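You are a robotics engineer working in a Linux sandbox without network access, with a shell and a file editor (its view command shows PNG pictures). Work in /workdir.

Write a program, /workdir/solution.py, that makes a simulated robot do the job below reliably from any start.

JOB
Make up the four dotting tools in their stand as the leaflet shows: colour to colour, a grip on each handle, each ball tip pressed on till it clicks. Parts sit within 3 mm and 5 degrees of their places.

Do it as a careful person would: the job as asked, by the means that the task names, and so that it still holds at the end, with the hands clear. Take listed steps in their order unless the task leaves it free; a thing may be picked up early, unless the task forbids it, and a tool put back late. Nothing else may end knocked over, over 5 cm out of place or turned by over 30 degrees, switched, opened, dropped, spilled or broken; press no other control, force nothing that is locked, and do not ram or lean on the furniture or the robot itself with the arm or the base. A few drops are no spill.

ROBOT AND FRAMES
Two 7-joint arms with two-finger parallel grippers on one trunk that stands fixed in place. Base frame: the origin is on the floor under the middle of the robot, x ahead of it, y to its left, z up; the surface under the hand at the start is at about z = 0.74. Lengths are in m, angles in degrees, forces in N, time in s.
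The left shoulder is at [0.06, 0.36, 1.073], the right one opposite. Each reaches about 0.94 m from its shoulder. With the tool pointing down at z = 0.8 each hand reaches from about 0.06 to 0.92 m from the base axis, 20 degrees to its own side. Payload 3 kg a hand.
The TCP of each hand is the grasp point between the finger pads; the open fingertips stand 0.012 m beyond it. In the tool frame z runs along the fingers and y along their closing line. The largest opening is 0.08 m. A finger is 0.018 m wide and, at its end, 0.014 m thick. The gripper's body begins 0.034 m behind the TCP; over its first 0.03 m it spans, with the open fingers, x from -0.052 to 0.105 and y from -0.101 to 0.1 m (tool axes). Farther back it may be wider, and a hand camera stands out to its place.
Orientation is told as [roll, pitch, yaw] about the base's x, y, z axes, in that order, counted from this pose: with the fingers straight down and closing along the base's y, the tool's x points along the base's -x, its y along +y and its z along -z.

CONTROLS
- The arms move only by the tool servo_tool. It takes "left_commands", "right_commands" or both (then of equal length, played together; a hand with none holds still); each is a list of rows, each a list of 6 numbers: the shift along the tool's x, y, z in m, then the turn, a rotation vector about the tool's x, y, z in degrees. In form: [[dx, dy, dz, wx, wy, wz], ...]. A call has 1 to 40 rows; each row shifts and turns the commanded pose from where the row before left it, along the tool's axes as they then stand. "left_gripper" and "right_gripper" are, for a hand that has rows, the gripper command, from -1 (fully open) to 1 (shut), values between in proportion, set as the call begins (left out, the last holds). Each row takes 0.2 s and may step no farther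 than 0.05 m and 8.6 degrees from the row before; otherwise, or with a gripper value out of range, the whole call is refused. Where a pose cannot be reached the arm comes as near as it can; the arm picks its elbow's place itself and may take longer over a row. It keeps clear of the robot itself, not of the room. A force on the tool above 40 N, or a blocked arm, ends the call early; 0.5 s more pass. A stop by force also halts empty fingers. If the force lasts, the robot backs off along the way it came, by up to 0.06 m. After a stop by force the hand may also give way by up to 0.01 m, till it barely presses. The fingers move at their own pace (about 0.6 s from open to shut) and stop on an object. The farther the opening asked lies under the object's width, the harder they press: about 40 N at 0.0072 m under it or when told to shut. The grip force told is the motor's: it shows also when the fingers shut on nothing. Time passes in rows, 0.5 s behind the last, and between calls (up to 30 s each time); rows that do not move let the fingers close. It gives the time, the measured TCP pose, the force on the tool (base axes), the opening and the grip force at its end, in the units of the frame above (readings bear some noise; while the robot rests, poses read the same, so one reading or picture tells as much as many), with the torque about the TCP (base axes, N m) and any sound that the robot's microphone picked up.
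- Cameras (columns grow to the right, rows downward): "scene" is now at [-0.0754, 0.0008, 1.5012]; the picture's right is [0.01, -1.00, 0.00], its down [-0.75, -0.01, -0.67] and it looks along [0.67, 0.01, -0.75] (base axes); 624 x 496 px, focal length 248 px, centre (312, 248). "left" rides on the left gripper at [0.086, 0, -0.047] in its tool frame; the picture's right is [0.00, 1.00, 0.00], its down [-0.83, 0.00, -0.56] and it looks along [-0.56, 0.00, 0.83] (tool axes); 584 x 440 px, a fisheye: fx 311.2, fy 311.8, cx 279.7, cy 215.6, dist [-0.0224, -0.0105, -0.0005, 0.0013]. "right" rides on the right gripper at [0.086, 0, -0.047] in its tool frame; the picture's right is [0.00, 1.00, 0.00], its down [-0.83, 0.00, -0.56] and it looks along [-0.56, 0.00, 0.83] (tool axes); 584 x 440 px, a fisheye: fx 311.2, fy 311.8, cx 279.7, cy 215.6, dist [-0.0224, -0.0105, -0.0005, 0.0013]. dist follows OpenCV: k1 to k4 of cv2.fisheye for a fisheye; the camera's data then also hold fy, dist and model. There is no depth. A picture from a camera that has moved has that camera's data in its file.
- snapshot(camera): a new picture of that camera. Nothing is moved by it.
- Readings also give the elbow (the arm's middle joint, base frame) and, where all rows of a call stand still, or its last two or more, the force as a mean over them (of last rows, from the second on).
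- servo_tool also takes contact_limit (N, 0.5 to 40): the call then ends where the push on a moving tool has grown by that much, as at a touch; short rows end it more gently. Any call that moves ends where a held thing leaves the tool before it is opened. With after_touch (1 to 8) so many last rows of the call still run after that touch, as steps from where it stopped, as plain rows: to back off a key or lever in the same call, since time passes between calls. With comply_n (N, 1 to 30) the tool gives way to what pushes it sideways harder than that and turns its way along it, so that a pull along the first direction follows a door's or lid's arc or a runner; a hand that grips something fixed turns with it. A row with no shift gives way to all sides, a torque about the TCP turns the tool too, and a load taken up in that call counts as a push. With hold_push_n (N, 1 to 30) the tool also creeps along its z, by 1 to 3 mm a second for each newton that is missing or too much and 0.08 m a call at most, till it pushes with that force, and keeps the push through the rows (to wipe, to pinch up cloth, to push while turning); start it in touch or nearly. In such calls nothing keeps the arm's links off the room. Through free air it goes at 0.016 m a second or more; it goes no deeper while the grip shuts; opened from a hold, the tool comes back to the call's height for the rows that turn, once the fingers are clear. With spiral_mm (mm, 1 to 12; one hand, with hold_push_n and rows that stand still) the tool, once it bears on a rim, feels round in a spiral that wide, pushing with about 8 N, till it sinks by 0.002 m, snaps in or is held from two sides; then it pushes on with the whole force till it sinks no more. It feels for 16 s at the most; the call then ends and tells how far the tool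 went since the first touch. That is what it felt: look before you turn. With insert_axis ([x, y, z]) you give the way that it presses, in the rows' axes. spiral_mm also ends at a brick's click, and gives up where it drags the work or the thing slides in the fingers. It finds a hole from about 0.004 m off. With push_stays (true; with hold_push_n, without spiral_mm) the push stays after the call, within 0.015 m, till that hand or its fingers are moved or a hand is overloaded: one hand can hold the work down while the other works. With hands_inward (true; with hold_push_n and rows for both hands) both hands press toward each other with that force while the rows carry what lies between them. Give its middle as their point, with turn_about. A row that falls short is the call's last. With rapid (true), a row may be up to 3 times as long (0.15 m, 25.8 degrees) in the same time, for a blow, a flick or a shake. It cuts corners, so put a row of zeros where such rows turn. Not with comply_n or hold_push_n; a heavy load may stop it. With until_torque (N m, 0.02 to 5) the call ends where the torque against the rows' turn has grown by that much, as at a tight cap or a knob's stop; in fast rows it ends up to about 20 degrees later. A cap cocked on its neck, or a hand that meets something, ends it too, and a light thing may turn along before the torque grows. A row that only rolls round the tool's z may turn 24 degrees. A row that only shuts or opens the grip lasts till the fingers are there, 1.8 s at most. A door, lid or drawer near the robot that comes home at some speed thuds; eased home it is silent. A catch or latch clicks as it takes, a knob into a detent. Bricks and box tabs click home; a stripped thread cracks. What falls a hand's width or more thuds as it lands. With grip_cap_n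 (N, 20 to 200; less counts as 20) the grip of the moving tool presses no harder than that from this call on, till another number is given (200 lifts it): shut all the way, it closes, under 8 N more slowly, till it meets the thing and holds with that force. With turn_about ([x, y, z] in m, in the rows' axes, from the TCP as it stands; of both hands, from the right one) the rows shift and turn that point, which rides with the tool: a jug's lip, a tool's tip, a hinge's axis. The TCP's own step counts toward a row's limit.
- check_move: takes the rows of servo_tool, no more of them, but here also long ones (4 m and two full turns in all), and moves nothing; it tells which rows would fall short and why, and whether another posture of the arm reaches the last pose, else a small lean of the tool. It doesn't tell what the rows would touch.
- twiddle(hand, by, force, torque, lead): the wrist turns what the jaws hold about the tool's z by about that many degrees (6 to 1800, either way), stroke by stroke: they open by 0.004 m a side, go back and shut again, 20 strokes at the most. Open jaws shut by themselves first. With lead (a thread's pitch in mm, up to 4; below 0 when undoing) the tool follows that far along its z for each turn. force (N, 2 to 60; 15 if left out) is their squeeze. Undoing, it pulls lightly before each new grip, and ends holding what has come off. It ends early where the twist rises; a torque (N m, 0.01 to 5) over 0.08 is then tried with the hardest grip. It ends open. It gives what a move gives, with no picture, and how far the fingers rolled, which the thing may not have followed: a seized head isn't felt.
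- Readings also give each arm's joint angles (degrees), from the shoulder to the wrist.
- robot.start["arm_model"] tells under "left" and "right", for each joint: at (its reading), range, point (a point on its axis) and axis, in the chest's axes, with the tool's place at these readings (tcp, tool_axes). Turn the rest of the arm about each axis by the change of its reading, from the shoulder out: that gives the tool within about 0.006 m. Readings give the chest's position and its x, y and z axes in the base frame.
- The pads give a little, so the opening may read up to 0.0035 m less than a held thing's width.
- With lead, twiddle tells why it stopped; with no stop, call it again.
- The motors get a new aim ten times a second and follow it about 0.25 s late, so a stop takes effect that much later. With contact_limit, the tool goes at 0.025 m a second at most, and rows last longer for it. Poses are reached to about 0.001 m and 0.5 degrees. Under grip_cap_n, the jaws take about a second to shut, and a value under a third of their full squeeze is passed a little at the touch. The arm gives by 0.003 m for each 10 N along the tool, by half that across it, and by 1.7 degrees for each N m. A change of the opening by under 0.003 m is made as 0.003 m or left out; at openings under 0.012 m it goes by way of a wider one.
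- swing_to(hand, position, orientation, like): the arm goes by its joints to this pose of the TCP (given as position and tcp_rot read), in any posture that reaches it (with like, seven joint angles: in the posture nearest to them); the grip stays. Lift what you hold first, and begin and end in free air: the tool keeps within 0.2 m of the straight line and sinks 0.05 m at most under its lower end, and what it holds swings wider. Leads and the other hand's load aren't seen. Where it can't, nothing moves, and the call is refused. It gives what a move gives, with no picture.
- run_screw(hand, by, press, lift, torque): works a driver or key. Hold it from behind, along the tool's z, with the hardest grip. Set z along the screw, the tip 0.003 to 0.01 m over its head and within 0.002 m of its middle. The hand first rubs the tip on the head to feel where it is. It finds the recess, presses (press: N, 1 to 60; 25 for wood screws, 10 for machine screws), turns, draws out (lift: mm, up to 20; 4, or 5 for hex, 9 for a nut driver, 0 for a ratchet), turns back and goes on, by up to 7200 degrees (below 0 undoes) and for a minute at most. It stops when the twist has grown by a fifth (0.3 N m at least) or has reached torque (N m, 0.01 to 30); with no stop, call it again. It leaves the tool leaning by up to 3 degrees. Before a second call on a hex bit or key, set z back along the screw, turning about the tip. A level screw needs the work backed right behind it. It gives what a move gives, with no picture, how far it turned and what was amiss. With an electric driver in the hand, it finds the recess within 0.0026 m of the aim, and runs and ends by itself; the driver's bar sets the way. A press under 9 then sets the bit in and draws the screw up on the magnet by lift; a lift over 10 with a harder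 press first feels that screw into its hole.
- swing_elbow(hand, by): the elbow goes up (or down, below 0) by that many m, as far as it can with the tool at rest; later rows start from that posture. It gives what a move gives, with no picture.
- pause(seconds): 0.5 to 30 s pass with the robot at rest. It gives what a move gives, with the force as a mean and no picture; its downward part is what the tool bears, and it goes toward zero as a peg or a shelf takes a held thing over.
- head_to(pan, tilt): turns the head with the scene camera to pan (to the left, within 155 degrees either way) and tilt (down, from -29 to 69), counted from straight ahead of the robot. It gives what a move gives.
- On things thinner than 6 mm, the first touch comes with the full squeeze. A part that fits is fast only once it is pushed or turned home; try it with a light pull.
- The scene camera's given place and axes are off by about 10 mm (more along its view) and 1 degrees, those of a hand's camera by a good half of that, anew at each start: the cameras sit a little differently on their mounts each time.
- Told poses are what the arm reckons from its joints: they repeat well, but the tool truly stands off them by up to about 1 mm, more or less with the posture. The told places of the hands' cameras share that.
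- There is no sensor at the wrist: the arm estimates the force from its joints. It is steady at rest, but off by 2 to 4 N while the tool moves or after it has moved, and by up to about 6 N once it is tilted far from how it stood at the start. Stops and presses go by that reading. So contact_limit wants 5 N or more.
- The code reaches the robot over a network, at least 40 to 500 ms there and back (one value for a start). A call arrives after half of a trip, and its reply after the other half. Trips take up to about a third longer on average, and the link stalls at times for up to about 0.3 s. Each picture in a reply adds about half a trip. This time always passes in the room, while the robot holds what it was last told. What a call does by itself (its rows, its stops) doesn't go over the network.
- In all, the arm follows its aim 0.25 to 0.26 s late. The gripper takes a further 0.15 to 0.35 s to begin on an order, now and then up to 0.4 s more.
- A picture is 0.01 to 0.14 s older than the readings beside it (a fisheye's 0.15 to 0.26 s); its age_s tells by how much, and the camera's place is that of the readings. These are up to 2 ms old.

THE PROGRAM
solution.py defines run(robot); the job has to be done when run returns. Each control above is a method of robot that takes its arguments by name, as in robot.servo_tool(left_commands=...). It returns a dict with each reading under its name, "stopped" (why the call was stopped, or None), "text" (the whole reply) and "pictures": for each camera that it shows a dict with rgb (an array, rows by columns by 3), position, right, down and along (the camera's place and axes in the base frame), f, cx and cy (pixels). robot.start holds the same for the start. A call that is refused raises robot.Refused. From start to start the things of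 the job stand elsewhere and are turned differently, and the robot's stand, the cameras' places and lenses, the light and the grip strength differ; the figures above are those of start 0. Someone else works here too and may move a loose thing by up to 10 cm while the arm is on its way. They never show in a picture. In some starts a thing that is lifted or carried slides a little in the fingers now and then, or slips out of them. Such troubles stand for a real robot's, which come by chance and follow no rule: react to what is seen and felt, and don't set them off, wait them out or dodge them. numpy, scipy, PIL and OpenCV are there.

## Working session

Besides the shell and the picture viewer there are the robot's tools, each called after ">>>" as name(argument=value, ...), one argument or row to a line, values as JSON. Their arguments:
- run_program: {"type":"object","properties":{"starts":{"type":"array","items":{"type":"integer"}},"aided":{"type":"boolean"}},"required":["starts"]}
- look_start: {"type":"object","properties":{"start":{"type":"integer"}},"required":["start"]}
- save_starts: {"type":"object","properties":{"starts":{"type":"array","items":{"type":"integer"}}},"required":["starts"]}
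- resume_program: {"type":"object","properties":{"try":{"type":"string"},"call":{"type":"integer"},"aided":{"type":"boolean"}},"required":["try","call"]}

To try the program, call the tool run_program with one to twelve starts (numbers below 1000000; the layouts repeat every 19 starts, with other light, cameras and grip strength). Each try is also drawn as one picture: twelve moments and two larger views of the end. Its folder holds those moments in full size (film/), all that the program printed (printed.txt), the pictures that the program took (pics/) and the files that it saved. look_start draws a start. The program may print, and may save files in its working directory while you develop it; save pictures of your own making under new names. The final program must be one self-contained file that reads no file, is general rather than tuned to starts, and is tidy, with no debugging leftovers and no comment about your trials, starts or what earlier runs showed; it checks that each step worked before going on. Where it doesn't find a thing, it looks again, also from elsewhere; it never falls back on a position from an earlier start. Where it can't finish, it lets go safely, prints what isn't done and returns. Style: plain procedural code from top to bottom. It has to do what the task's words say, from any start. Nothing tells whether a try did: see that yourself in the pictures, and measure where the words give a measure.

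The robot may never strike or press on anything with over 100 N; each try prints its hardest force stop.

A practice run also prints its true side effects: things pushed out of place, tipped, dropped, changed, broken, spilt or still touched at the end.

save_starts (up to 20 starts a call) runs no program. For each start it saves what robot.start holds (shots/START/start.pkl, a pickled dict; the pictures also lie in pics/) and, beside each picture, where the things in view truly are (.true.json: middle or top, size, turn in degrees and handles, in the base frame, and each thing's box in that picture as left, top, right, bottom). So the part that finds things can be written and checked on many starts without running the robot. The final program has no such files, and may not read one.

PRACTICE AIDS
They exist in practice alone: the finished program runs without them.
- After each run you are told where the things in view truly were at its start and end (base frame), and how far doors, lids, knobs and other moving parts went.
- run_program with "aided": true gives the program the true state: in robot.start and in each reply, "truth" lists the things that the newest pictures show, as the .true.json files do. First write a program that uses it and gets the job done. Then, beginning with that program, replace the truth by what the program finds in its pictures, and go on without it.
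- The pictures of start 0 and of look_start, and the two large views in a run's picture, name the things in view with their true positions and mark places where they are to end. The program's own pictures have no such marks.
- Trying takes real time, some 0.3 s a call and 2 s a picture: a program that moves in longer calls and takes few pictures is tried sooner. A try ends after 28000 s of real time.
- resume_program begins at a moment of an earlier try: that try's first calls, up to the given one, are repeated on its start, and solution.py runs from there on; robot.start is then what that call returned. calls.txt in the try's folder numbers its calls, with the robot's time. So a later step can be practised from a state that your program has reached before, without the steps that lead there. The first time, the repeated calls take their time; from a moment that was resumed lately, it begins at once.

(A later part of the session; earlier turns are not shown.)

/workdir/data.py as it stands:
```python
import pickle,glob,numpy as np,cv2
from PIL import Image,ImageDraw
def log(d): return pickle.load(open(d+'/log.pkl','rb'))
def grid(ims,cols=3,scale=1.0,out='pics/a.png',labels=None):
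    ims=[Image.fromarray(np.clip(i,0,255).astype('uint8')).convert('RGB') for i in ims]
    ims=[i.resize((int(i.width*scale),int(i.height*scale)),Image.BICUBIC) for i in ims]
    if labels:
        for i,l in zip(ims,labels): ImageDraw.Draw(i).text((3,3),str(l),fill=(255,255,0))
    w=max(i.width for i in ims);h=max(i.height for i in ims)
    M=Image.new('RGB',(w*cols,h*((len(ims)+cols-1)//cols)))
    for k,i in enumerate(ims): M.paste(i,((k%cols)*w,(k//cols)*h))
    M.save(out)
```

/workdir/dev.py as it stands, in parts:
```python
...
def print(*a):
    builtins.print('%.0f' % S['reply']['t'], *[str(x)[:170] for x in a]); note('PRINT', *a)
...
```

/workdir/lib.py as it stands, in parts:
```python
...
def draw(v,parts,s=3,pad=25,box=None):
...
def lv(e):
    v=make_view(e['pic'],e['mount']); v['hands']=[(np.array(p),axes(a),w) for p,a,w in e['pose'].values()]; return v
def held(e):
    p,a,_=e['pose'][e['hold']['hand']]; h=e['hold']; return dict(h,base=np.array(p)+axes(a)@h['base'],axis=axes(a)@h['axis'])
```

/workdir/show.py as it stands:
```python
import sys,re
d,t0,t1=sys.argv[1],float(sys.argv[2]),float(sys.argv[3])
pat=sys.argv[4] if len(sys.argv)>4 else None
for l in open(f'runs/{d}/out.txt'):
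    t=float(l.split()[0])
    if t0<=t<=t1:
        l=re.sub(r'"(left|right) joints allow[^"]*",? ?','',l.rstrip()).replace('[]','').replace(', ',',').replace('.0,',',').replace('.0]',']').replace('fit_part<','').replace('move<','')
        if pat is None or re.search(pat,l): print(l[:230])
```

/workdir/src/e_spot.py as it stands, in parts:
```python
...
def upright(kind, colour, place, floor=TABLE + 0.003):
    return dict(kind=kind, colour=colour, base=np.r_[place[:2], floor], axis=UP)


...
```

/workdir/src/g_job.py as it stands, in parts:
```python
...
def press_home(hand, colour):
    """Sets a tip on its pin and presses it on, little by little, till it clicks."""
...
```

View /workdir/pics/a.png

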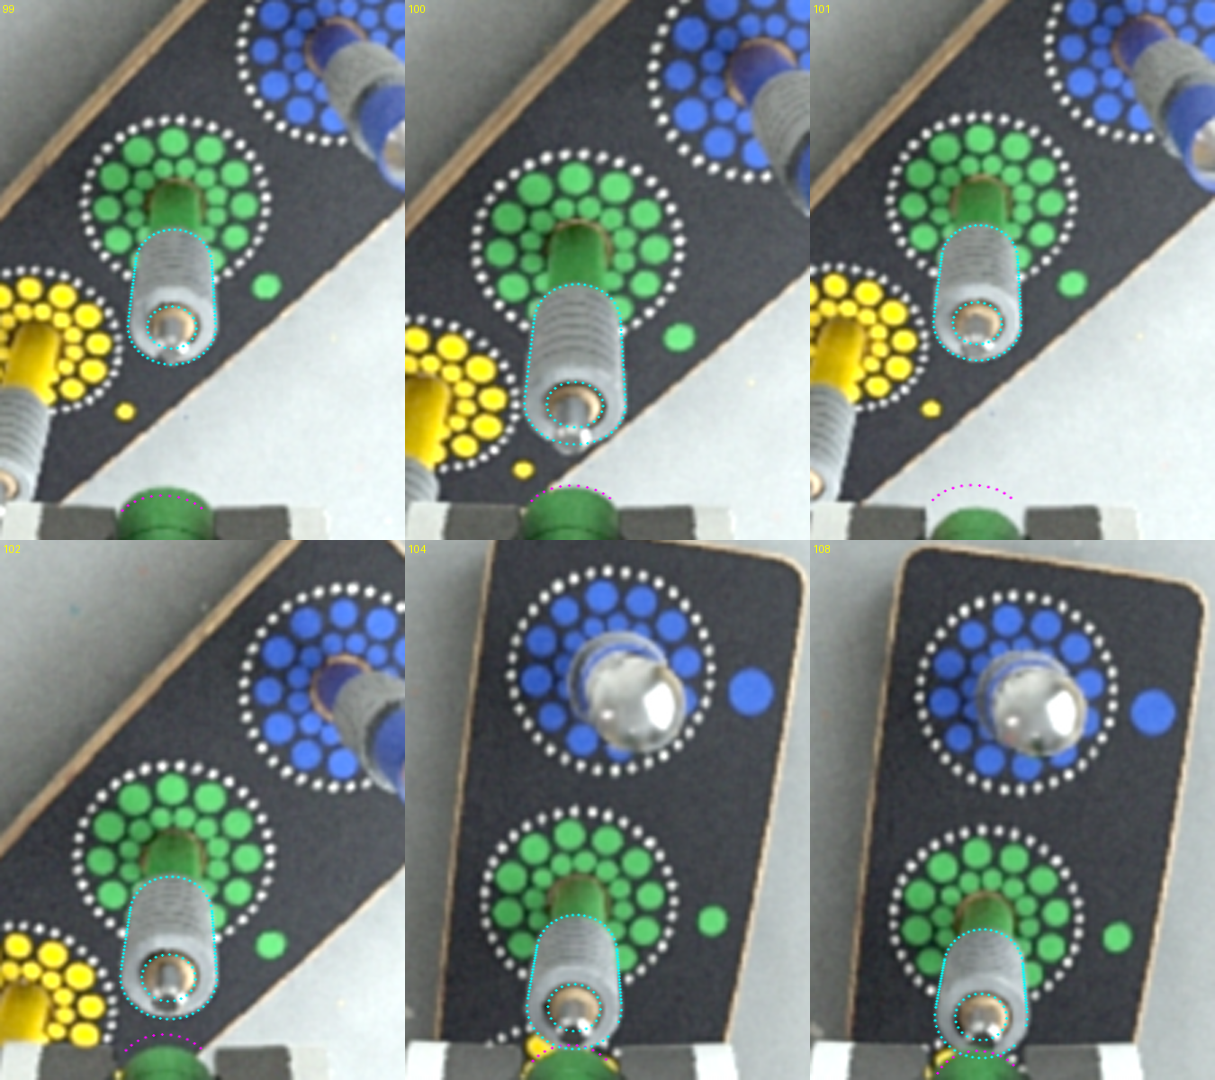

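```bash
cd /workdir && cat > st1.py <<'E'
import sys,glob,re,numpy as np
for d in sorted(glob.glob('runs/%s*'%sys.argv[1])):
    txt=open(d+'/out.txt').read(); res=[]
    for sec in re.split(r'===== ',txt)[1:]:
        if not sec.startswith('tip'): continue
        H=[float(x) for x in re.findall(r'HEIGHT_OVER_SEAT (\S+)',sec)]
        P=re.findall(r'servo . \[\S+ \S+ (\S+)\].*? F\[\S+ \S+ (\S+)\].*?press_home(.*)',sec)
        n=next((i for i,p in enumerate(P) if 'snap' in p[2]),None)
        if n is None or n==0: res.append('%s none'%H[:2]); continue
        res.append('h%.1f n%d F%s drop%.1f tot%.1f F%s'%(H[1],n,P[n-1][1],float(P[0][0])-float(P[n-1][0]),float(P[0][0])-float(P[n][0]),P[n][1]))
    print(d[5:],' | '.join(res))
E
python3 st1.py 011; grep -h SOLVE runs/011*/out.txt | cut -c19-140 | head -30
```

```text
011_start10 h8.4 n4 F6.9 drop7.1 tot9.7 F8.2 | h5.2 n5 F8.6 drop1.5 tot5.1 F7.0 | h6.7 n5 F8.3 drop3.0 tot7.1 F8.2 | h7.3 n6 F9.0 drop4.8 tot9.0 F7.5
011_start11 h4.7 n5 F10.7 drop1.1 tot5.5 F8.0 | h5.9 n5 F9.7 drop1.2 tot5.1 F6.7 | h8.2 n1 F-0.3 drop0.0 tot8.7 F1.0 | h7.6 n5 F11.2 drop2.3 tot6.3 F9.8
011_start12 h7.7 n7 F11.9 drop5.5 tot9.4 F8.6 | h4.2 n5 F10.5 drop1.3 tot5.4 F6.8 | h4.4 n5 F9.1 drop1.4 tot5.1 F8.3 | h8.3 n1 F-0.3 drop0.0 tot7.9 F-0.1
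011_start14 h6.0 n6 F10.5 drop1.9 tot5.6 F9.4 | h4.5 n5 F11.4 drop1.3 tot5.1 F8.2 | h4.1 n5 F10.9 drop1.4 tot5.6 F7.9 | h3.9 n5 F8.3 drop1.4 tot5.2 F6.3
011_start15 h2.8 n6 F11.6 drop1.6 tot5.2 F8.5 | h3.9 n5 F11.9 drop1.1 tot5.0 F9.4 | h5.4 n5 F11.3 drop2.0 tot5.8 F7.1 | h4.7 n5 F10.1 drop1.5 tot5.6 F7.6
011_start18 h6.1 n5 F8.5 drop1.2 tot5.5 F6.8 | h5.3 n6 F8.9 drop1.5 tot5.6 F7.3 | h4.6 n6 F12.9 drop1.8 tot5.7 F10.0 | h6.2 n7 F11.0 drop5.4 tot9.1 F9.1
011_start19 h5.2 n5 F10.4 drop1.3 tot5.6 F7.9 | h5.0 n5 F11.2 drop1.6 tot5.3 F7.9 | h4.9 n5 F9.9 drop1.6 tot5.4 F8.7 | h5.0 n5 F10.9 drop1.3 tot5.2 F7.4
011_start20 h5.7 n6 F10.7 drop3.1 tot7.2 F9.5 | [13.1, 8.0] none | h5.0 n5 F11.0 drop1.4 tot5.3 F11.2 | h5.0 n5 F10.6 drop1.8 tot6.1 F6.9
011_start21 h6.8 n7 F7.9 drop5.3 tot9.1 F6.2 | h4.6 n5 F7.7 drop1.6 tot5.2 F7.4 | h5.0 n5 F10.1 drop2.2 tot5.7 F6.8 | h5.8 n4 F6.6 drop1.3 tot5.2 F3.9
011_start3 h5.4 n6 F7.8 drop2.0 tot5.7 F6.0 | h4.2 n6 F11.8 drop1.8 tot5.9 F10.8 | h3.9 n6 F11.9 drop1.8 tot5.9 F10.2 | h6.4 n5 F11.9 drop3.4 tot7.5 F10.0
011_start36 h4.5 n5 F10.5 drop1.4 tot5.3 F9.3 | h4.9 n6 F7.6 drop2.3 tot5.5 F10.4 | h5.7 n5 F9.1 drop1.5 tot5.7 F7.1 | h5.2 n5 F9.7 drop1.5 tot5.5 F6.5
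011_start8 h6.1 n5 F12.0 drop1.3 tot5.4 F11.3 | h5.6 n5 F9.5 drop1.7 tot5.8 F7.9 | h7.9 n6 F11.1 drop4.7 tot8.9 F10.2 | h5.7 n5 F13.1 drop1.8 tot5.8 F9.4
 [1.4, 3.2, 9.5] [0.04, 0.02, -0.36] stand [ 6.860000e-01 -2.400000e-03  7.780000e-01  3.403179e+02] misfit 0.15
 [-1.7, 1.2, 2.3] [-0.19, 0.24, -0.21] stand [ 6.868000e-01 -2.400000e-03  7.780000e-01  3.402635e+02] misfit 0.15
 [3.4, 5.4, -2.4] [-0.52, -0.04, -0.23] stand [ 7.27000e-01 -2.24000e-02  7.78000e-01  5.70026e+01] misfit 0.17
 [-10.1, -3.3, -11.5] [-1.07, 0.39, -0.38] stand [ 7.25700e-01 -2.21000e-02  7.78000e-01  5.69421e+01] misfit 0.22
 [3.4, -2.2, 8.3] [-0.1, 0.03, -0.79] stand [6.18100e-01 2.22000e-02 7.78000e-01 1.55392e+02] misfit 0.12
 [6.6, -3.0, -1.5] [-0.27, 0.33, 0.66] stand [6.178000e-01 2.140000e-02 7.781000e-01 1.552549e+02] misfit 0.17
 [2.1, -0.5, 3.0] [0.5, -0.02, -0.15] stand [ 7.14600e-01 -5.20000e-03  7.78000e-01  1.66122e+02] misfit 0.11
 [-6.0, -1.7, -3.6] [-0.56, 0.17, -0.08] stand [ 7.152000e-01 -4.600000e-03  7.781000e-01  1.660687e+02] misfit 0.18
 [-4.1, 3.1, 7.3] [0.1, -0.15, 0.08] stand [ 0.6994  0.0612  0.778  21.8788] misfit 0.16
 [-0.1, -1.7, -2.8] [0.11, -0.1, -0.4] stand [ 0.7001  0.0619  0.778  21.6615] misfit 0.11
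 [1.8, -5.9, -6.8] [-0.08, -0.2, 0.02] stand [7.551000e-01 2.250000e-02 7.779000e-01 3.328403e+02] misfit 0.18
 [-4.6, 0.4, -4.9] [0.0, -0.57, 0.34] stand [7.564000e-01 2.300000e-02 7.780000e-01 3.330938e+02] misfit 0.13
 [0.9, -0.5, -1.2] [-0.2, -0.14, -0.29] stand [6.068000e-01 5.170000e-02 7.780000e-01 3.322238e+02] misfit 0.14
 [1.5, -1.8, -4.5] [-0.25, -0.07, -0.1] stand [6.065000e-01 5.220000e-02 7.780000e-01 3.322353e+02] misfit 0.17
 [-0.6, -2.0, -8.3] [0.09, 0.26, -0.53] stand [7.380000e-01 3.970000e-02 7.780000e-01 3.289093e+02] misfit 0.11
 [2.9, -3.5, -12.8] [-0.04, 0.13, -0.14] stand [7.387000e-01 4.000000e-02 7.780000e-01 3.286692e+02] misfit 0.10
 [-2.3, 1.5, -8.5] [-0.56, 0.01, -0.43] stand [ 5.999000e-01 -5.960000e-02  7.780000e-01  2.048992e+02] misfit 0.11
 [2.5, 3.6, -3.3] [-0.13, -0.27, -0.27] stand [ 5.998000e-01 -6.060000e-02  7.779000e-01  2.049132e+02] misfit 0.13
 [-0.0, 1.9, -12.7] [0.14, 0.14, 0.52] stand [8.62000e-01 2.04000e-02 7.78000e-01 9.37033e+01] misfit 0.12
 [-0.1, -0.3, 2.9] [-0.58, 0.02, -0.18] stand [8.60500e-01 2.01000e-02 7.78000e-01 9.38668e+01] misfit 0.12
 [5.3, 0.5, -5.3] [0.26, -0.02, 0.03] stand [7.41000e-01 2.10000e-02 7.78000e-01 4.44567e+01] misfit 0.12
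 [-1.8, 5.2, 0.4] [-0.31, -0.34, -0.06] stand [7.41000e-01 2.07000e-02 7.78000e-01 4.42722e+01] misfit 0.11
 [-0.1, 1.3, -1.2] [0.06, -0.12, -0.31] stand [ 6.20800e-01 -1.05000e-02  7.77900e-01  4.77124e+01] misfit 0.22
 [2.9, -0.1, -7.0] [-0.74, -0.6, -0.48] stand [ 6.19600e-01 -1.08000e-02  7.78000e-01  4.79071e+01] misfit 0.20
```

```bash
cd /workdir && cat > st2.py <<'E'
import sys,glob,re,numpy as np,collections
M=collections.defaultdict(list)
for d in sorted(glob.glob('runs/%s*'%sys.argv[1])):
    L=open(d+'/out.txt').read().split('\n'); prev=None
    for l in L:
        m=re.match(r'\s*(\S+) FIT fit_part<(\S+) n(\d) (\w+) (\w+) base(\[.*?\]) axis(\[.*?\]) m=(\S+) s=(\S+) d(\[.*\])',l)
        if not m: continue
        t,ch,n,k,c,b,a,mt,s,dd=m.groups(); dd=np.array(eval(dd)); mt=float(mt)
        if ch.startswith('check_hold'):
            if prev is None: prev=mt; M[k,'kept'].append(mt)
            else:
                if mt>prev+0.12: print(d[9:],t,ch,k,c,prev,mt,dd,a)
                prev=None
        else:
            M[k,ch[:24]+n].append(mt)
            if np.linalg.norm(dd[:2])>6: print('   moved?',d[9:],t,ch,k,c,mt,dd)
for k in sorted(M): print(k,len(M[k]),np.percentile(M[k],[0,5,50,100]).round(2))
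E
python3 st2.py 011
```

```text
start10 287.4 check_hold<g<line_up grip None 0.3 0.6 [ 0.4 -1.6 -0.7] [-0.6, 0.3, 57.3]
start10 317.8 check_hold<g<line_up grip None 0.35 0.65 [ 1.9 -0.8 -0. ] [-0.3, 0.2, 57.3]
start10 347.1 check_hold<g<line_up grip None 0.51 0.7 [ 1.4 -1.3 -0. ] [-0.3, 0.4, 57.3]
start10 379.9 check_hold<g<line_up grip None 0.44 0.65 [ 1.3 -0.8 -1.1] [1.3, 1.4, 57.3]
start10 466.4 check_hold<g<line_up tip green 0.29 0.5 [ 1.3 -0.1  0.7] [-0.8, -0.3, 57.3]
start10 510.1 check_hold<g<line_up tip yellow 0.31 0.45 [ 1.  -0.3 -0.3] [0.4, -0.1, 57.3]
start10 542.4 check_hold<g<line_up tip red 0.29 0.55 [ 1.3 -0.4 -0.9] [0.5, 0.1, 57.3]
start11 58.7 check_hold<g<hand_over handle blue 0.38 0.52 [-0.2  2.1 -0.1] [0.1, -40.3, 40.8]
start11 70.8 check_hold<g<hand_over handle blue 0.38 0.59 [ 4.7  2.7 -0.1] [-3.2, -40.8, 40.1]
start11 80.5 check_hold<g<line_up handle blue 0.34 0.71 [2.  2.8 0.7] [-4.1, -1.3, 57.1]
start11 220.8 check_hold<g<hand_over handle red 0.35 0.5 [-0.4  1.9 -0.1] [0.4, -40.1, 40.9]
start11 273.1 check_hold<g<line_up grip None 0.6 0.81 [-1.6  0.2 -2. ] [0.2, -0.1, 57.3]
start11 356.4 check_hold<g<line_up grip None 0.44 0.58 [-0.1  1.   0.9] [-0.2, 0.1, 57.3]
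start11 384.9 check_hold<g<line_up grip None 0.35 0.54 [0.7 1.3 0.5] [-1.1, -0.2, 57.3]
start11 427.9 check_hold<g<line_up tip blue 0.37 0.65 [-2.8  0.4 -0.2] [-0.0, -0.1, 57.3]
start11 532.0 check_hold<g<line_up tip red 0.28 0.53 [-0.9  0.1  2.3] [-1.5, -0.7, 57.3]
start12 63.5 check_hold<g<hand_over handle red 0.32 0.45 [-0.6 -1.2  1.3] [-0.2, -40.3, 40.7]
start14 276.2 check_hold<g<line_up grip None 0.27 0.56 [ 1.7 -1.2  0.8] [0.9, 0.2, 57.3]
start14 309.2 check_hold<g<line_up grip None 0.45 0.64 [ 1.5 -0.3 -0.8] [-0.9, 0.0, 57.3]
start14 338.6 check_hold<g<line_up grip None 0.41 0.71 [ 2.   0.2 -1. ] [-1.1, -0.5, 57.3]
start14 399.3 check_hold<g<line_up tip red 0.43 0.6 [-0.2 -1.1  0.4] [1.9, 0.1, 57.3]
start14 468.7 check_hold<g<line_up tip green 0.48 0.63 [ 1.3  0.1 -1.4] [0.8, 0.5, 57.3]
start15 66.6 check_hold<g<hand_over handle blue 0.31 0.47 [ 1.3  0.  -0.1] [0.2, -40.0, 41.0]
start15 161.7 check_hold<g<line_up handle green 0.66 0.79 [1.4 1.1 1.1] [0.0, -0.0, 57.3]
start15 331.4 check_hold<g<line_up grip None 0.54 0.82 [-0.1 -1.8 -0.1] [0.5, 0.3, 57.3]
start15 531.5 check_hold<g<line_up tip green 0.5 0.7 [2.1 0.8 0.6] [-0.2, 0.2, 57.3]
start18 97.9 check_hold<g<line_up handle blue 0.5 0.75 [ 2.4 -0.1 -0. ] [-0.6, -0.1, 57.3]
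start18 134.8 check_hold<g<hand_over handle green 0.34 0.59 [ 0.5 -0.9 -1.7] [-0.5, -40.1, 40.9]
start18 159.0 check_hold<g<line_up handle green 0.38 0.69 [ 3.1 -0.9  0.2] [-0.7, -0.1, 57.3]
start18 314.8 check_hold<g<line_up grip None 0.59 0.84 [ 2.1 -0.3  1. ] [0.7, 0.2, 57.3]
start18 355.3 check_hold<g<line_up grip None 0.3 0.78 [ 3.8 -0.8  1.9] [0.8, 0.2, 57.3]
start18 392.3 check_hold<g<line_up grip None 0.44 0.69 [ 1.4 -0.4  0.7] [-0.5, -0.5, 57.3]
start18 464.5 check_hold<g<line_up tip blue 0.25 0.71 [ 2.6 -0.5  1.7] [1.3, 0.1, 57.3]
start18 507.2 check_hold<g<line_up tip green 0.45 0.7 [ 1.6 -0.9  1.6] [0.1, -0.2, 57.3]
start19 224.0 check_hold<g<hand_over handle red 0.53 0.66 [ 1.1  1.9 -0.8] [0.6, -40.7, 40.4]
start19 264.0 check_hold<g<line_up grip None 0.57 0.73 [0.2 0.9 0.3] [-4.3, -2.6, 57.1]
start19 356.1 check_hold<g<line_up grip None 0.44 0.64 [ 1.2  1.4 -0.4] [0.6, 0.2, 57.3]
   moved? start19 444.7 fit_loose<take<pick_up tip yellow 0.21 [ 5.9 -2.3  0.9]
start20 349.7 check_hold<g<line_up grip None 0.78 0.91 [ 1.3 -0.4  0.2] [0.9, 0.3, 57.3]
start20 615.1 check_hold<g<line_up tip green 0.22 0.45 [-4.7 -1.  -2.9] [9.8, 2.4, 56.4]
start20 617.6 check_hold<g<line_up tip green 0.38 0.55 [-3.  -0.5 -0.8] [5.3, 1.4, 57.0]
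start20 730.7 check_hold<g<line_up tip green 0.48 0.64 [-1.8  0.8 -1.9] [2.3, -1.2, 57.2]
start20 769.3 check_hold<g<set_down tip green 0.29 0.59 [-0.4 -0.2  2.7] [-11.8, -0.1, 56.1]
   moved? start20 826.6 fit_loose<take<pick_up tip yellow 0.52 [ 2.  -8.9 -0.3]
start21 73.5 check_hold<g<hand_over handle red 0.62 0.76 [ 2.3  2.6 -2.6] [0.5, -40.8, 40.2]
start21 127.5 check_hold<g<hand_over handle yellow 0.52 0.67 [ 2.   2.9 -2.7] [1.4, -40.7, 40.3]
start21 136.7 check_hold<g<line_up handle yellow 0.4 0.62 [-3.2 -0.9  4.2] [-0.4, -0.3, 57.3]
start21 233.7 check_hold<g<hand_over handle blue 0.56 0.77 [ 1.7  3.6 -2.6] [1.2, -40.7, 40.3]
start21 240.5 check_hold<g<line_up handle blue 0.49 0.65 [-2.1 -1.3  4.2] [-0.7, -0.4, 57.3]
start21 276.1 check_hold<g<line_up grip None 0.34 0.53 [ 1.7  1.8 -0.8] [-4.4, -3.0, 57.0]
start21 305.1 check_hold<g<line_up grip None 0.43 0.57 [0.6 1.2 0.1] [-0.3, -0.2, 57.3]
start21 365.4 check_hold<g<line_up grip None 0.45 0.72 [ 2.  -0.2 -1. ] [-1.0, 0.3, 57.3]
start21 397.8 check_hold<g<line_up tip red 0.38 0.57 [ 1.7  1.3 -0.4] [0.4, 0.5, 57.3]
   moved? start21 457.4 fit_loose<take<pick_up tip green 0.08 [ 0.3 -6.1  0.1]
start21 521.9 check_hold<g<line_up tip green 0.38 0.51 [ 0.6  1.  -0.6] [0.1, 0.4, 57.3]
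start3 111.1 check_hold<g<hand_over handle blue 0.6 0.8 [-1.4  1.8  1.4] [0.1, 40.5, 40.5]
start3 213.1 check_hold<g<hand_over handle green 0.61 0.75 [-1.   2.   0.5] [-0.0, 40.5, 40.5]
start3 329.6 check_hold<g<line_up handle yellow 0.35 0.67 [-1.9  0.8  0.5] [0.2, -0.1, 57.3]
start3 370.3 check_hold<g<hand_over handle red 0.31 0.51 [-0.1 -3.5 -3.1] [0.2, -39.0, 41.9]
start3 397.2 check_hold<g<line_up handle red 0.25 0.64 [-2.5  1.6 -0.7] [-0.1, -0.2, 57.3]
start3 443.8 check_hold<g<set_down grip None 0.23 0.51 [-4.   0.8 -1.5] [17.5, -0.2, 54.6]
start3 486.3 check_hold<g<set_down grip None 0.54 0.68 [ 0.1  1.  -0.3] [14.5, 0.0, 55.4]
   moved? start3 626.3 fit_loose<take<pick_up grip None 0.07 [-7.  -0.6  0.9]
start3 720.4 check_hold<g<set_down grip None 0.55 0.69 [ 0.   0.9 -0.2] [14.4, -0.2, 55.4]
start3 759.9 check_hold<g<line_up grip None 0.51 0.92 [-2.6 -0.1  0.3] [0.9, 0.1, 57.3]
start36 118.3 check_hold<g<hand_over handle green 0.5 0.65 [ 0.7 -3.2 -0.7] [-0.0, -39.8, 41.2]
start36 173.6 check_hold<g<hand_over handle yellow 0.45 0.59 [ 0.6 -3.8 -1. ] [-0.3, -39.8, 41.2]
start36 223.8 check_hold<g<hand_over handle red 0.48 0.65 [ 0.7 -4.  -0.3] [0.0, -39.4, 41.6]
start36 316.1 check_hold<g<line_up grip None 0.68 0.81 [0.7 0.1 1.7] [0.8, -0.1, 57.3]
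start36 368.3 check_hold<g<line_up grip None 0.58 0.73 [ 0.8  0.3 -0.8] [-0.8, -0.1, 57.3]
start36 396.2 check_hold<g<line_up grip None 0.51 0.67 [-0.3 -0.1  2. ] [-0.4, -0.1, 57.3]
start8 275.9 check_hold<g<line_up grip None 0.36 0.57 [ 0.7  1.6 -0.2] [-0.0, -0.4, 57.3]
start8 364.6 check_hold<g<line_up grip None 0.36 0.55 [0.4 0.9 0.8] [0.4, -0.5, 57.3]
start8 494.1 check_hold<g<line_up tip green 0.15 0.72 [0.4 0.9 2.5] [-0.0, 0.3, 57.3]
('grip', 'fit_in_stand<line_up<sea2') 52 [0.51 0.55 0.64 0.79]
('grip', 'fit_in_stand<shows_seate1') 48 [0.54 0.59 0.67 0.82]
('grip', 'fit_loose<take<pick_up1') 61 [0.04 0.19 0.66 0.8 ]
('grip', 'fit_loose<take<pick_up2') 57 [0.33 0.39 0.59 0.73]
('grip', 'fit_loose<take<pick_up3') 52 [0.41 0.46 0.56 0.71]
('grip', 'fit_still<take1') 114 [0.02 0.45 0.62 0.79]
('grip', 'fit_still<take<pick_up1') 52 [0.08 0.44 0.62 0.85]
('grip', 'kept') 101 [0.23 0.35 0.65 0.9 ]
('handle', 'fit_in_stand<line_up<sea2') 49 [0.35 0.44 0.52 0.62]
('handle', 'fit_in_stand<shows_seate1') 48 [0.43 0.49 0.58 0.66]
('handle', 'fit_loose<take<pick_up1') 50 [0.66 0.66 0.74 0.87]
('handle', 'fit_loose<take<pick_up2') 50 [0.51 0.63 0.72 0.84]
('handle', 'fit_loose<take<pick_up3') 50 [0.52 0.59 0.69 0.82]
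('handle', 'fit_still<take1') 100 [0.49 0.65 0.78 0.89]
('handle', 'fit_still<take<pick_up1') 50 [0.57 0.64 0.72 0.81]
('handle', 'hand_over<bring<fit_on1') 48 [0.58 0.59 0.7  0.77]
('handle', 'hand_over<bring<fit_on2') 48 [0.48 0.56 0.66 0.78]
('handle', 'hand_over<bring<fit_on3') 48 [0.46 0.55 0.66 0.77]
('handle', 'kept') 193 [0.25 0.35 0.63 0.85]
('tip', 'fit_in_stand<shows_seate1') 47 [0.41 0.47 0.57 0.7 ]
('tip', 'fit_loose<take<pick_up1') 55 [0.08 0.25 0.41 0.58]
('tip', 'fit_loose<take<pick_up2') 53 [0.26 0.36 0.44 0.56]
('tip', 'fit_loose<take<pick_up3') 49 [0.35 0.38 0.47 0.57]
('tip', 'fit_still<take1') 106 [0.19 0.3  0.46 0.62]
('tip', 'fit_still<take<pick_up1') 49 [0.29 0.47 0.61 0.76]
('tip', 'kept') 106 [0.15 0.28 0.58 0.75]
```

```bash
cd /workdir && python3 show.py 011_start12 366 380 'servo|PIC|FIT |SPOT grip|CHOOSE' | cut -c1-200;  python3 show.py 011_start21 470 473 | cut -c1-330; python3 show.py 011_start21 490 495 'servo'| cut -c1-330;python3 show.py 011_start21 508 520 'servo'| cut -c1-130
```

```text
 369.7   servo r [598.8,-460.4,959.1] [0.1,15,0.2] j[1,16,-11,113,0,66,-11] F[0,0.8,1.1] w30.1 travel<lookouts<sightings_of ['hardest press of base,trunk or arm so far: 39 N']
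 369.7 PIC 79 right lookouts<sightings_of<pick_up<bring
 369.7 SPOT grip None [([497,-239,758],(0.53),True_)]
 369.7 SPOT grip None [([497,-239,758],(0.53),True_)]
 369.7 CHOOSE_GRASP ['left',0,np.float64(-42.0)]
 372.1   servo r [598.9,-420.1,979.6] [0,0.1,-0.1] j[3,6,-10,126,1,49,-7] F[-0.6,-0.8,-0.2] w30.1 travel<park<take ['hardest press of base,trunk or arm so far: 39 N']
 377.2   servo l [496.4,-238.8,905.7] [0,0.2,-42] j[26,53,41,74,-35,65,28] F[-1.7,-0.6,0.4] w29.8 travel<take<pick_up ['hardest press of base,trunk or arm so far: 39 N']
 377.2 PIC 80 left take<pick_up<bring<fit_on
 377.2 FIT fit_loose<take<pick_up n1 grip None base[496.3,-239.2,743.9] axis[-0,-0,57.3] m=0.66 s=0.3 d[-0.5,-0.6,0.2]
 379.2   servo l [495,-239,810.7] [-0.1,0.1,-42] j[28,61,38,74,-39,58,30] F[-1.9,-0.9,0.7] w29.8 take<pick_up<bring ['hardest press of base,trunk or arm so far: 39 N']
 379.2 PIC 81 left take<pick_up<bring<fit_on
 379.2 FIT fit_loose<take<pick_up n2 grip None base[496.4,-239.3,743.7] axis[-0.1,-0.1,57.3] m=0.34 s=0.2 d[0.1,-0.1,-0.3]
 379.2 FIT fit_still<take n1 grip None base[496.4,-239.3,743.7] axis[-0.1,-0.1,57.3] m=0.66 s=0.1 d[0,-0,0]
 379.2 FIT fit_still<take n1 grip None base[496.4,-239.3,743.7] axis[-0.1,-0.1,57.3] m=0.02 s=0.0 d[0,0,-0]
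 472.4   servo r [561.7,-219,761] [0.1,0.1,17.9] j[8,30,6,131,-10,19,5] F[-0.2,-2.8,-0.6] w30.4 shift<take<pick_up ["stopped in row 8 (right hand): the force on the tool changed by as much as was asked; the commanded pose now lies
 472.4 PRINT green tip: the fingers met something beside the tip
 490.7   servo r [561.2,-220.1,805] [-0.2,-0.1,18.1] j[7,24,8,133,-8,24,3] F[-0.5,-1.7,-1.4] w30.4 take<pick_up<bring 
 491.8   servo r [561.6,-219.3,796.3] [-0.1,-0.1,18.1] j[7,25,7,132,-8,23,4] F[0.5,-0.7,-1.6] w30.4 settle<take<pick_up 
 494.3   servo r [561.9,-219.4,760.9] [-0.1,-0.1,18.1] j[8,30,6,131,-10,19,4] F[0.5,-1.3,-0.5] w30.4 shift<take<pick_up ["stopped in row 8 (right hand): the force on the tool changed by as much as was asked; the commanded pose now
 508.3   servo r [620,-289.5,960] [-0.2,15,-0.2] j[2,18,5,109,0,68,7] F[0.7,-2,-1.4] w30.4 travel<lookouts<sightings_of 
 510.6   servo r [560.6,-222.7,905.1] [0.2,0.1,17.9] j[6,10,10,133,-2,37,-1] F[-0.4,-1.1,-0.7] w30.4 travel<take<pick_up 
 512.6   servo r [561.4,-219.1,804.9] [0.2,0.1,17.9] j[7,24,8,132,-7,24,3] F[0.1,-1.9,-2.4] w30.4 take<pick_up<bring 
 513.7   servo r [561.5,-218.9,795.2] [0.2,0.1,17.9] j[8,25,7,132,-7,23,3] F[0.3,-0.9,-0.5] w30.4 settle<take<pick_up 
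 516.0   servo r [561.7,-218.9,760.8] [0.2,0.1,17.8] j[9,30,6,131,-8,19,4] F[0.1,-1.1,-0.9] w30.4 shift<take<pick_up 
 517.9   servo r [561.7,-218.9,760.7] [0.2,0.1,17.8] j[9,30,6,131,-8,19,4] F[-0.2,-1.2,-1.7] w13.6 set_jaws<close_on<take 
 519.1   servo r [561.8,-218.9,810.1] [-0.3,0.1,17.9] j[8,23,7,132,-7,25,3] F[0.8,-0.4,-4.1] w14.0 shift<take<pick_up 
```

```bash
cd /workdir && cat > t8.py <<'E'
from lib import *
ims=[];lab=[]
def at(d,t):
    L=log('runs/'+d); i=int(np.argmin([abs(e['t']-t) for e in L])); return L,i
for d,t in (('011_start18',355.3),('011_start8',494.1),('011_start21',127.5),('011_start21',136.7),('011_start36',173.6),('011_start3',443.8)):
    L,i=at(d,t); e=L[i]; v=lv(e); ims.append(draw(v,[held(e)],s=3,box=(215,200,355,400))); lab.append(f'{d} {i}')
L=log('runs/011_start12'); e=L[81]; v=lv(e)
ims.append(draw(v,[upright('grip',None,np.array([.4964,-.2393]),.7437)],s=3,box=(215,120,355,320))); lab.append('12 81')
L,i=at('011_start18',355.3); e=L[i-1]; ims.append(draw(lv(e),[held(dict(e,hold=L[i]['hold']))],s=3,box=(215,200,355,400))); lab.append('18 before closing')
grid(ims,4,0.8,labels=lab)
E
python3 t8.py
```

```text
(no output)
```

View /workdir/pics/a.png

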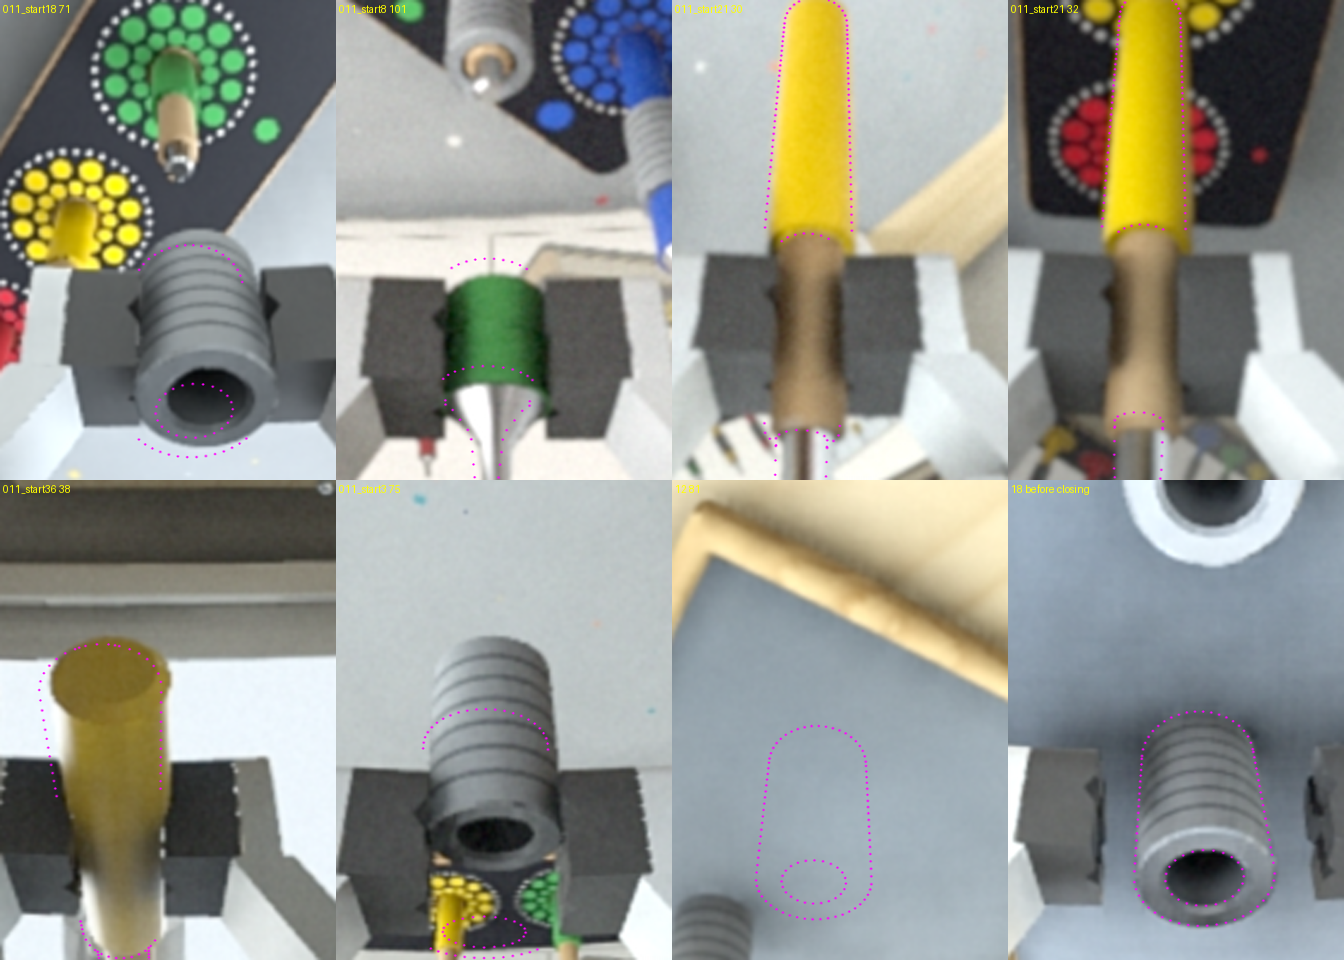

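```bash
cd /workdir && python3 show.py 011_start3 418 500 'servo|PIC|FIT |CHOOSE|====' | cut -c1-150 | grep -v "park<\|shift<settle" | head -70; for d in runs/011*; do echo $d $(grep -E "FIT.*(fit_loose|fit_still)<take" $d/out.txt | awk '{for(i=1;i<=NF;i++) if($i ~ /^m=/){m=substr($i,3)+0; if(m<0.25) print $1,$5,$6,m";"}}'); done
```

```text
 420.1   servo r [765,-293,904.7] [-0.1,0.2,-24] j[-2,39,10,87,-8,55,34] F[1.4,-1,1.2] w29.5 travel<take<pick_up ['hardest press of base,trunk or arm 
 420.1 PIC 70 right take<pick_up<bring<fit_on
 420.1 FIT fit_loose<take<pick_up n1 grip None base[765.1,-294.7,744.5] axis[-0,-0.1,57.3] m=0.76 s=0.5 d[-0.1,-2,0.1]
 422.7   servo r [764.8,-294.7,810.5] [-0.1,0.2,-24] j[-2,48,8,87,-8,46,34] F[2.7,-0.9,1.2] w29.5 take<pick_up<bring ['hardest press of base,trunk or 
 422.7 PIC 71 right take<pick_up<bring<fit_on
 422.7 FIT fit_loose<take<pick_up n2 grip None base[765.2,-294.7,744.2] axis[-0,-0.1,57.3] m=0.39 s=0.2 d[0.1,-0,-0.3]
 422.7 FIT fit_still<take n1 grip None base[765.2,-294.7,744.2] axis[-0,-0.1,57.3] m=0.76 s=0.1 d[0,0,0]
 422.7 FIT fit_still<take n1 grip None base[765.2,-294.7,744.2] axis[-0,-0.1,57.3] m=0.03 s=0.0 d[-0,0,-0]
 425.1   servo r [764.2,-295,929.7] [0,0.1,-24.1] j[-2,37,9,87,-6,57,33] F[1.5,-2.5,1.8] w29.5 shift<rise<pick_up ['hardest press of base,trunk or arm
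 425.1 CHOOSE_GRASP ['right',0,np.float64(54.0)]
 428.9   servo r [751.5,-245.1,905] [0,0,53.8] j[-10,40,24,89,-18,55,-34] F[1.4,-0.9,2.3] w29.5 travel<take<pick_up ['hardest press of base,trunk or a
 428.9 PIC 72 right take<pick_up<bring<fit_on
 428.9 FIT fit_loose<take<pick_up n1 grip None base[751.8,-245.7,743.4] axis[0,-0,57.3] m=0.61 s=0.5 d[0,-1.6,-0.9]
 431.5   servo r [752.3,-246,809.2] [0,0,53.8] j[-8,49,20,89,-21,47,-33] F[2.2,-0.4,3.3] w29.5 take<pick_up<bring ['hardest press of base,trunk or arm
 431.5 PIC 73 right take<pick_up<bring<fit_on
 431.5 FIT fit_loose<take<pick_up n2 grip None base[751.5,-246.3,744.9] axis[-0,-0.1,57.3] m=0.59 s=0.6 d[-0.3,-0.6,1.5]
 431.5 FIT fit_still<take n1 grip None base[751.4,-246.3,744.9] axis[-0,-0.1,57.3] m=0.59 s=0.3 d[-0.1,0,-0]
 431.5 FIT fit_still<take n1 grip None base[751.5,-246.3,745] axis[-0,-0.1,57.3] m=0.62 s=0.2 d[0.1,0,0]
 433.2   servo r [751.5,-246,802.3] [0,0,53.8] j[-7,49,20,89,-21,46,-32] F[1.9,-0.5,1.9] w29.5 settle<take<pick_up ['hardest press of base,trunk or ar
 435.6   servo r [752,-246.1,765.7] [0,0,53.7] j[-6,53,19,87,-22,44,-32] F[1.2,-1.9,2.6] w29.5 shift<take<pick_up ['hardest press of base,trunk or arm
 435.6 PIC 74 right take<pick_up<bring<fit_on
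 435.6 FIT fit_loose<take<pick_up n3 grip None base[751.2,-246.3,745.3] axis[0,-0.2,57.3] m=0.52 s=0.5 d[-0.3,0,0.3]
 435.6 FIT fit_still<take<pick_up n1 grip None base[751.1,-246.1,745.3] axis[0,-0.2,57.3] m=0.52 s=0.5 d[-0.1,0.2,0]
 438.1   servo r [752,-246,765.8] [0,0,53.7] j[-6,53,19,87,-22,44,-32] F[1.3,-1.8,2.8] w16.8 set_jaws<close_on<take ['hardest press of base,trunk or a
 439.5   servo r [752,-246.2,815.8] [0,0,53.7] j[-7,48,20,89,-20,47,-33] F[1.1,-1.5,2.3] w17.3 shift<take<pick_up ['hardest press of base,trunk or arm
 443.8   servo r [619.6,9.7,980.8] [0.1,15,0.2] j[14,36,23,80,-5,78,36] F[1.6,-1.6,2.9] w16.6 travel<lookouts<free_spot ['hardest press of base,trunk 
 443.8 PIC 75 right lookouts<free_spot<set_down<bring
 443.8 PIC 76 right set_down<bring<fit_on<fit_on
 443.8 FIT check_hold<g<set_down n1 grip None base[613.5,9.7,961] axis[14.7,-0,55.4] m=0.23 s=0.3 d[-0.1,0,-0.1]
 443.8 FIT check_hold<g<set_down n1 grip None base[609.6,10.5,959.6] axis[17.5,-0.2,54.6] m=0.51 s=2.0 d[-4,0.8,-1.5]
 447.9   servo r [662.5,-59.7,775.8] [0,-3,24.2] j[11,46,16,98,-21,35,15] F[0.3,-2,2.7] w16.6 travel<set_down<bring ['hardest press of base,trunk or a
 449.5   servo r [663.1,-59.2,773.7] [0,-3,24.2] j[11,47,16,98,-21,35,15] F[1.9,-0.9,3.2] w16.6 shift<set_down<bring ['hardest press of base,trunk or 
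 451.4   servo r [663,-59.2,773.6] [0,-3,24.2] j[11,47,16,98,-21,35,15] F[1.8,-0.9,3.3] w29.5 set_jaws<let_go<set_down ['hardest press of base,trunk o
 452.9   servo r [662.4,-59.5,834.1] [0,-3,24.2] j[10,40,18,100,-18,40,14] F[2.5,-1.8,1.4] w29.5 let_go<set_down<bring ['hardest press of base,trunk o
 460.8   servo l [620.2,9.4,958.5] [0.3,14.6,0.2] j[2,39,37,85,-15,75,40] F[0.7,-1.4,1.5] w34.8 travel<lookouts<sightings_of ['hardest press of base,t
 460.8 PIC 77 left lookouts<sightings_of<pick_up<bring
 460.8 CHOOSE_GRASP ['right',0,np.float64(12.0)]
 468.8   servo r [740.6,-198,904.7] [-0.3,0.3,11.7] j[1,38,16,90,-12,54,9] F[0.2,-1.5,2.5] w29.5 travel<take<pick_up ['hardest press of base,trunk or 
 468.8 PIC 78 right take<pick_up<bring<fit_on
 468.8 FIT fit_loose<take<pick_up n1 grip None base[738.8,-198.1,743.1] axis[-0,-0.1,57.3] m=0.77 s=0.6 d[-1.8,0.4,-1.1]
 471.4   servo r [738.4,-198.3,809.4] [0.1,-0.1,12.1] j[2,47,14,90,-14,45,9] F[1.3,0,2.1] w29.5 take<pick_up<bring ['hardest press of base,trunk or ar
 471.4 PIC 79 right take<pick_up<bring<fit_on
 471.4 FIT fit_loose<take<pick_up n2 grip None base[738.1,-198,745.1] axis[-0.1,-0,57.3] m=0.64 s=0.8 d[-0.7,0.1,2]
 471.4 FIT fit_still<take n1 grip None base[738,-198.2,745] axis[-0.1,-0.1,57.3] m=0.74 s=0.6 d[-0.1,-0.2,-0.1]
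 471.4 FIT fit_still<take n1 grip None base[738.1,-197.9,745.1] axis[-0.1,-0,57.3] m=0.62 s=0.3 d[0.1,0.1,0]
 473.0   servo r [738.7,-198.3,802.3] [0.1,-0.1,12.1] j[2,47,13,90,-14,44,9] F[0.5,-1,2.7] w29.5 settle<take<pick_up ['hardest press of base,trunk or 
 478.6   servo r [738,-198.4,766] [0.1,-0.1,12.1] j[3,51,12,89,-15,41,10] F[1.1,-2.3,3.9] w29.5 shift<take<pick_up ['hardest press of base,trunk or ar
 478.6 PIC 80 right take<pick_up<bring<fit_on
 478.6 FIT fit_loose<take<pick_up n3 grip None base[737.8,-198,745.6] axis[-0.2,-0,57.3] m=0.65 s=0.5 d[-0.3,-0,0.5]
 478.6 FIT fit_still<take<pick_up n1 grip None base[737.9,-197.9,745.7] axis[-0.2,-0,57.3] m=0.69 s=0.3 d[0.1,0,0]
 481.1   servo r [737.9,-198.4,766.1] [0.1,-0.1,12.1] j[3,51,12,89,-15,41,10] F[1.1,-2.3,3.9] w16.8 set_jaws<close_on<take ['hardest press of base,tru
 482.5   servo r [737.6,-198.4,815.6] [0.1,-0.1,12.1] j[2,46,13,91,-13,45,9] F[2.3,-2.9,1.2] w16.8 shift<take<pick_up ['hardest press of base,trunk or
 486.3   servo r [620.7,10.5,979.7] [-0.3,15.1,-0.3] j[17,36,19,80,-3,78,35] F[2.1,-1.1,1.7] w16.8 travel<lookouts<free_spot ['hardest press of base,t
 486.3 PIC 81 right lookouts<free_spot<set_down<bring
 486.3 PIC 82 right set_down<bring<fit_on<fit_on
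 486.3 FIT check_hold<g<set_down n1 grip None base[615.2,11.1,959.8] axis[14.8,0.2,55.4] m=0.54 s=1.7 d[-0.1,0.7,-0.1]
 486.3 FIT check_hold<g<set_down n1 grip None base[615.5,11.4,959.6] axis[14.5,0,55.4] m=0.68 s=1.8 d[0.1,1,-0.3]
 490.7   servo r [680.7,58.9,772] [-0.4,0.4,36.1] j[21,62,19,70,-21,53,8] F[0.5,-1.3,2.9] w16.8 travel<set_down<bring ['hardest press of base,trunk or
 493.1   servo r [681.7,59.6,761] [-0.4,0.4,36] j[22,63,18,68,-21,52,8] F[1.3,-2,3.6] w16.8 shift<set_down<bring ['hardest press of base,trunk or arm 
 494.7   servo r [681.7,58.6,760.9] [-0.3,0.4,36] j[22,63,18,69,-21,52,8] F[1.2,-1.2,2.6] w30.0 set_jaws<let_go<set_down ['hardest press of base,trunk
 496.5   servo r [680.8,58.2,821.2] [-0.3,0.4,36] j[21,56,20,72,-20,56,8] F[1.7,0.4,0] w30.0 let_go<set_down<bring ['hardest press of base,trunk or ar
runs/011_start10
runs/011_start11 314.5 grip None 0.04; 401.2 tip blue 0.22; 403.1 tip blue 0.19; 413.1 tip blue 0.23;
runs/011_start12 379.2 grip None 0.02;
runs/011_start14
runs/011_start15
runs/011_start18
runs/011_start19 444.7 tip yellow 0.21;
runs/011_start20 380.8 grip None 0.03;
runs/011_start21 259.6 grip None 0.08; 457.4 tip green 0.08;
runs/011_start3 422.7 grip None 0.03; 626.3 grip None 0.07; 640.0 grip None 0.19; 650.1 grip None 0.18;
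runs/011_start36 343.2 grip None 0.08; 349.5 grip None 0.22;
runs/011_start8
```

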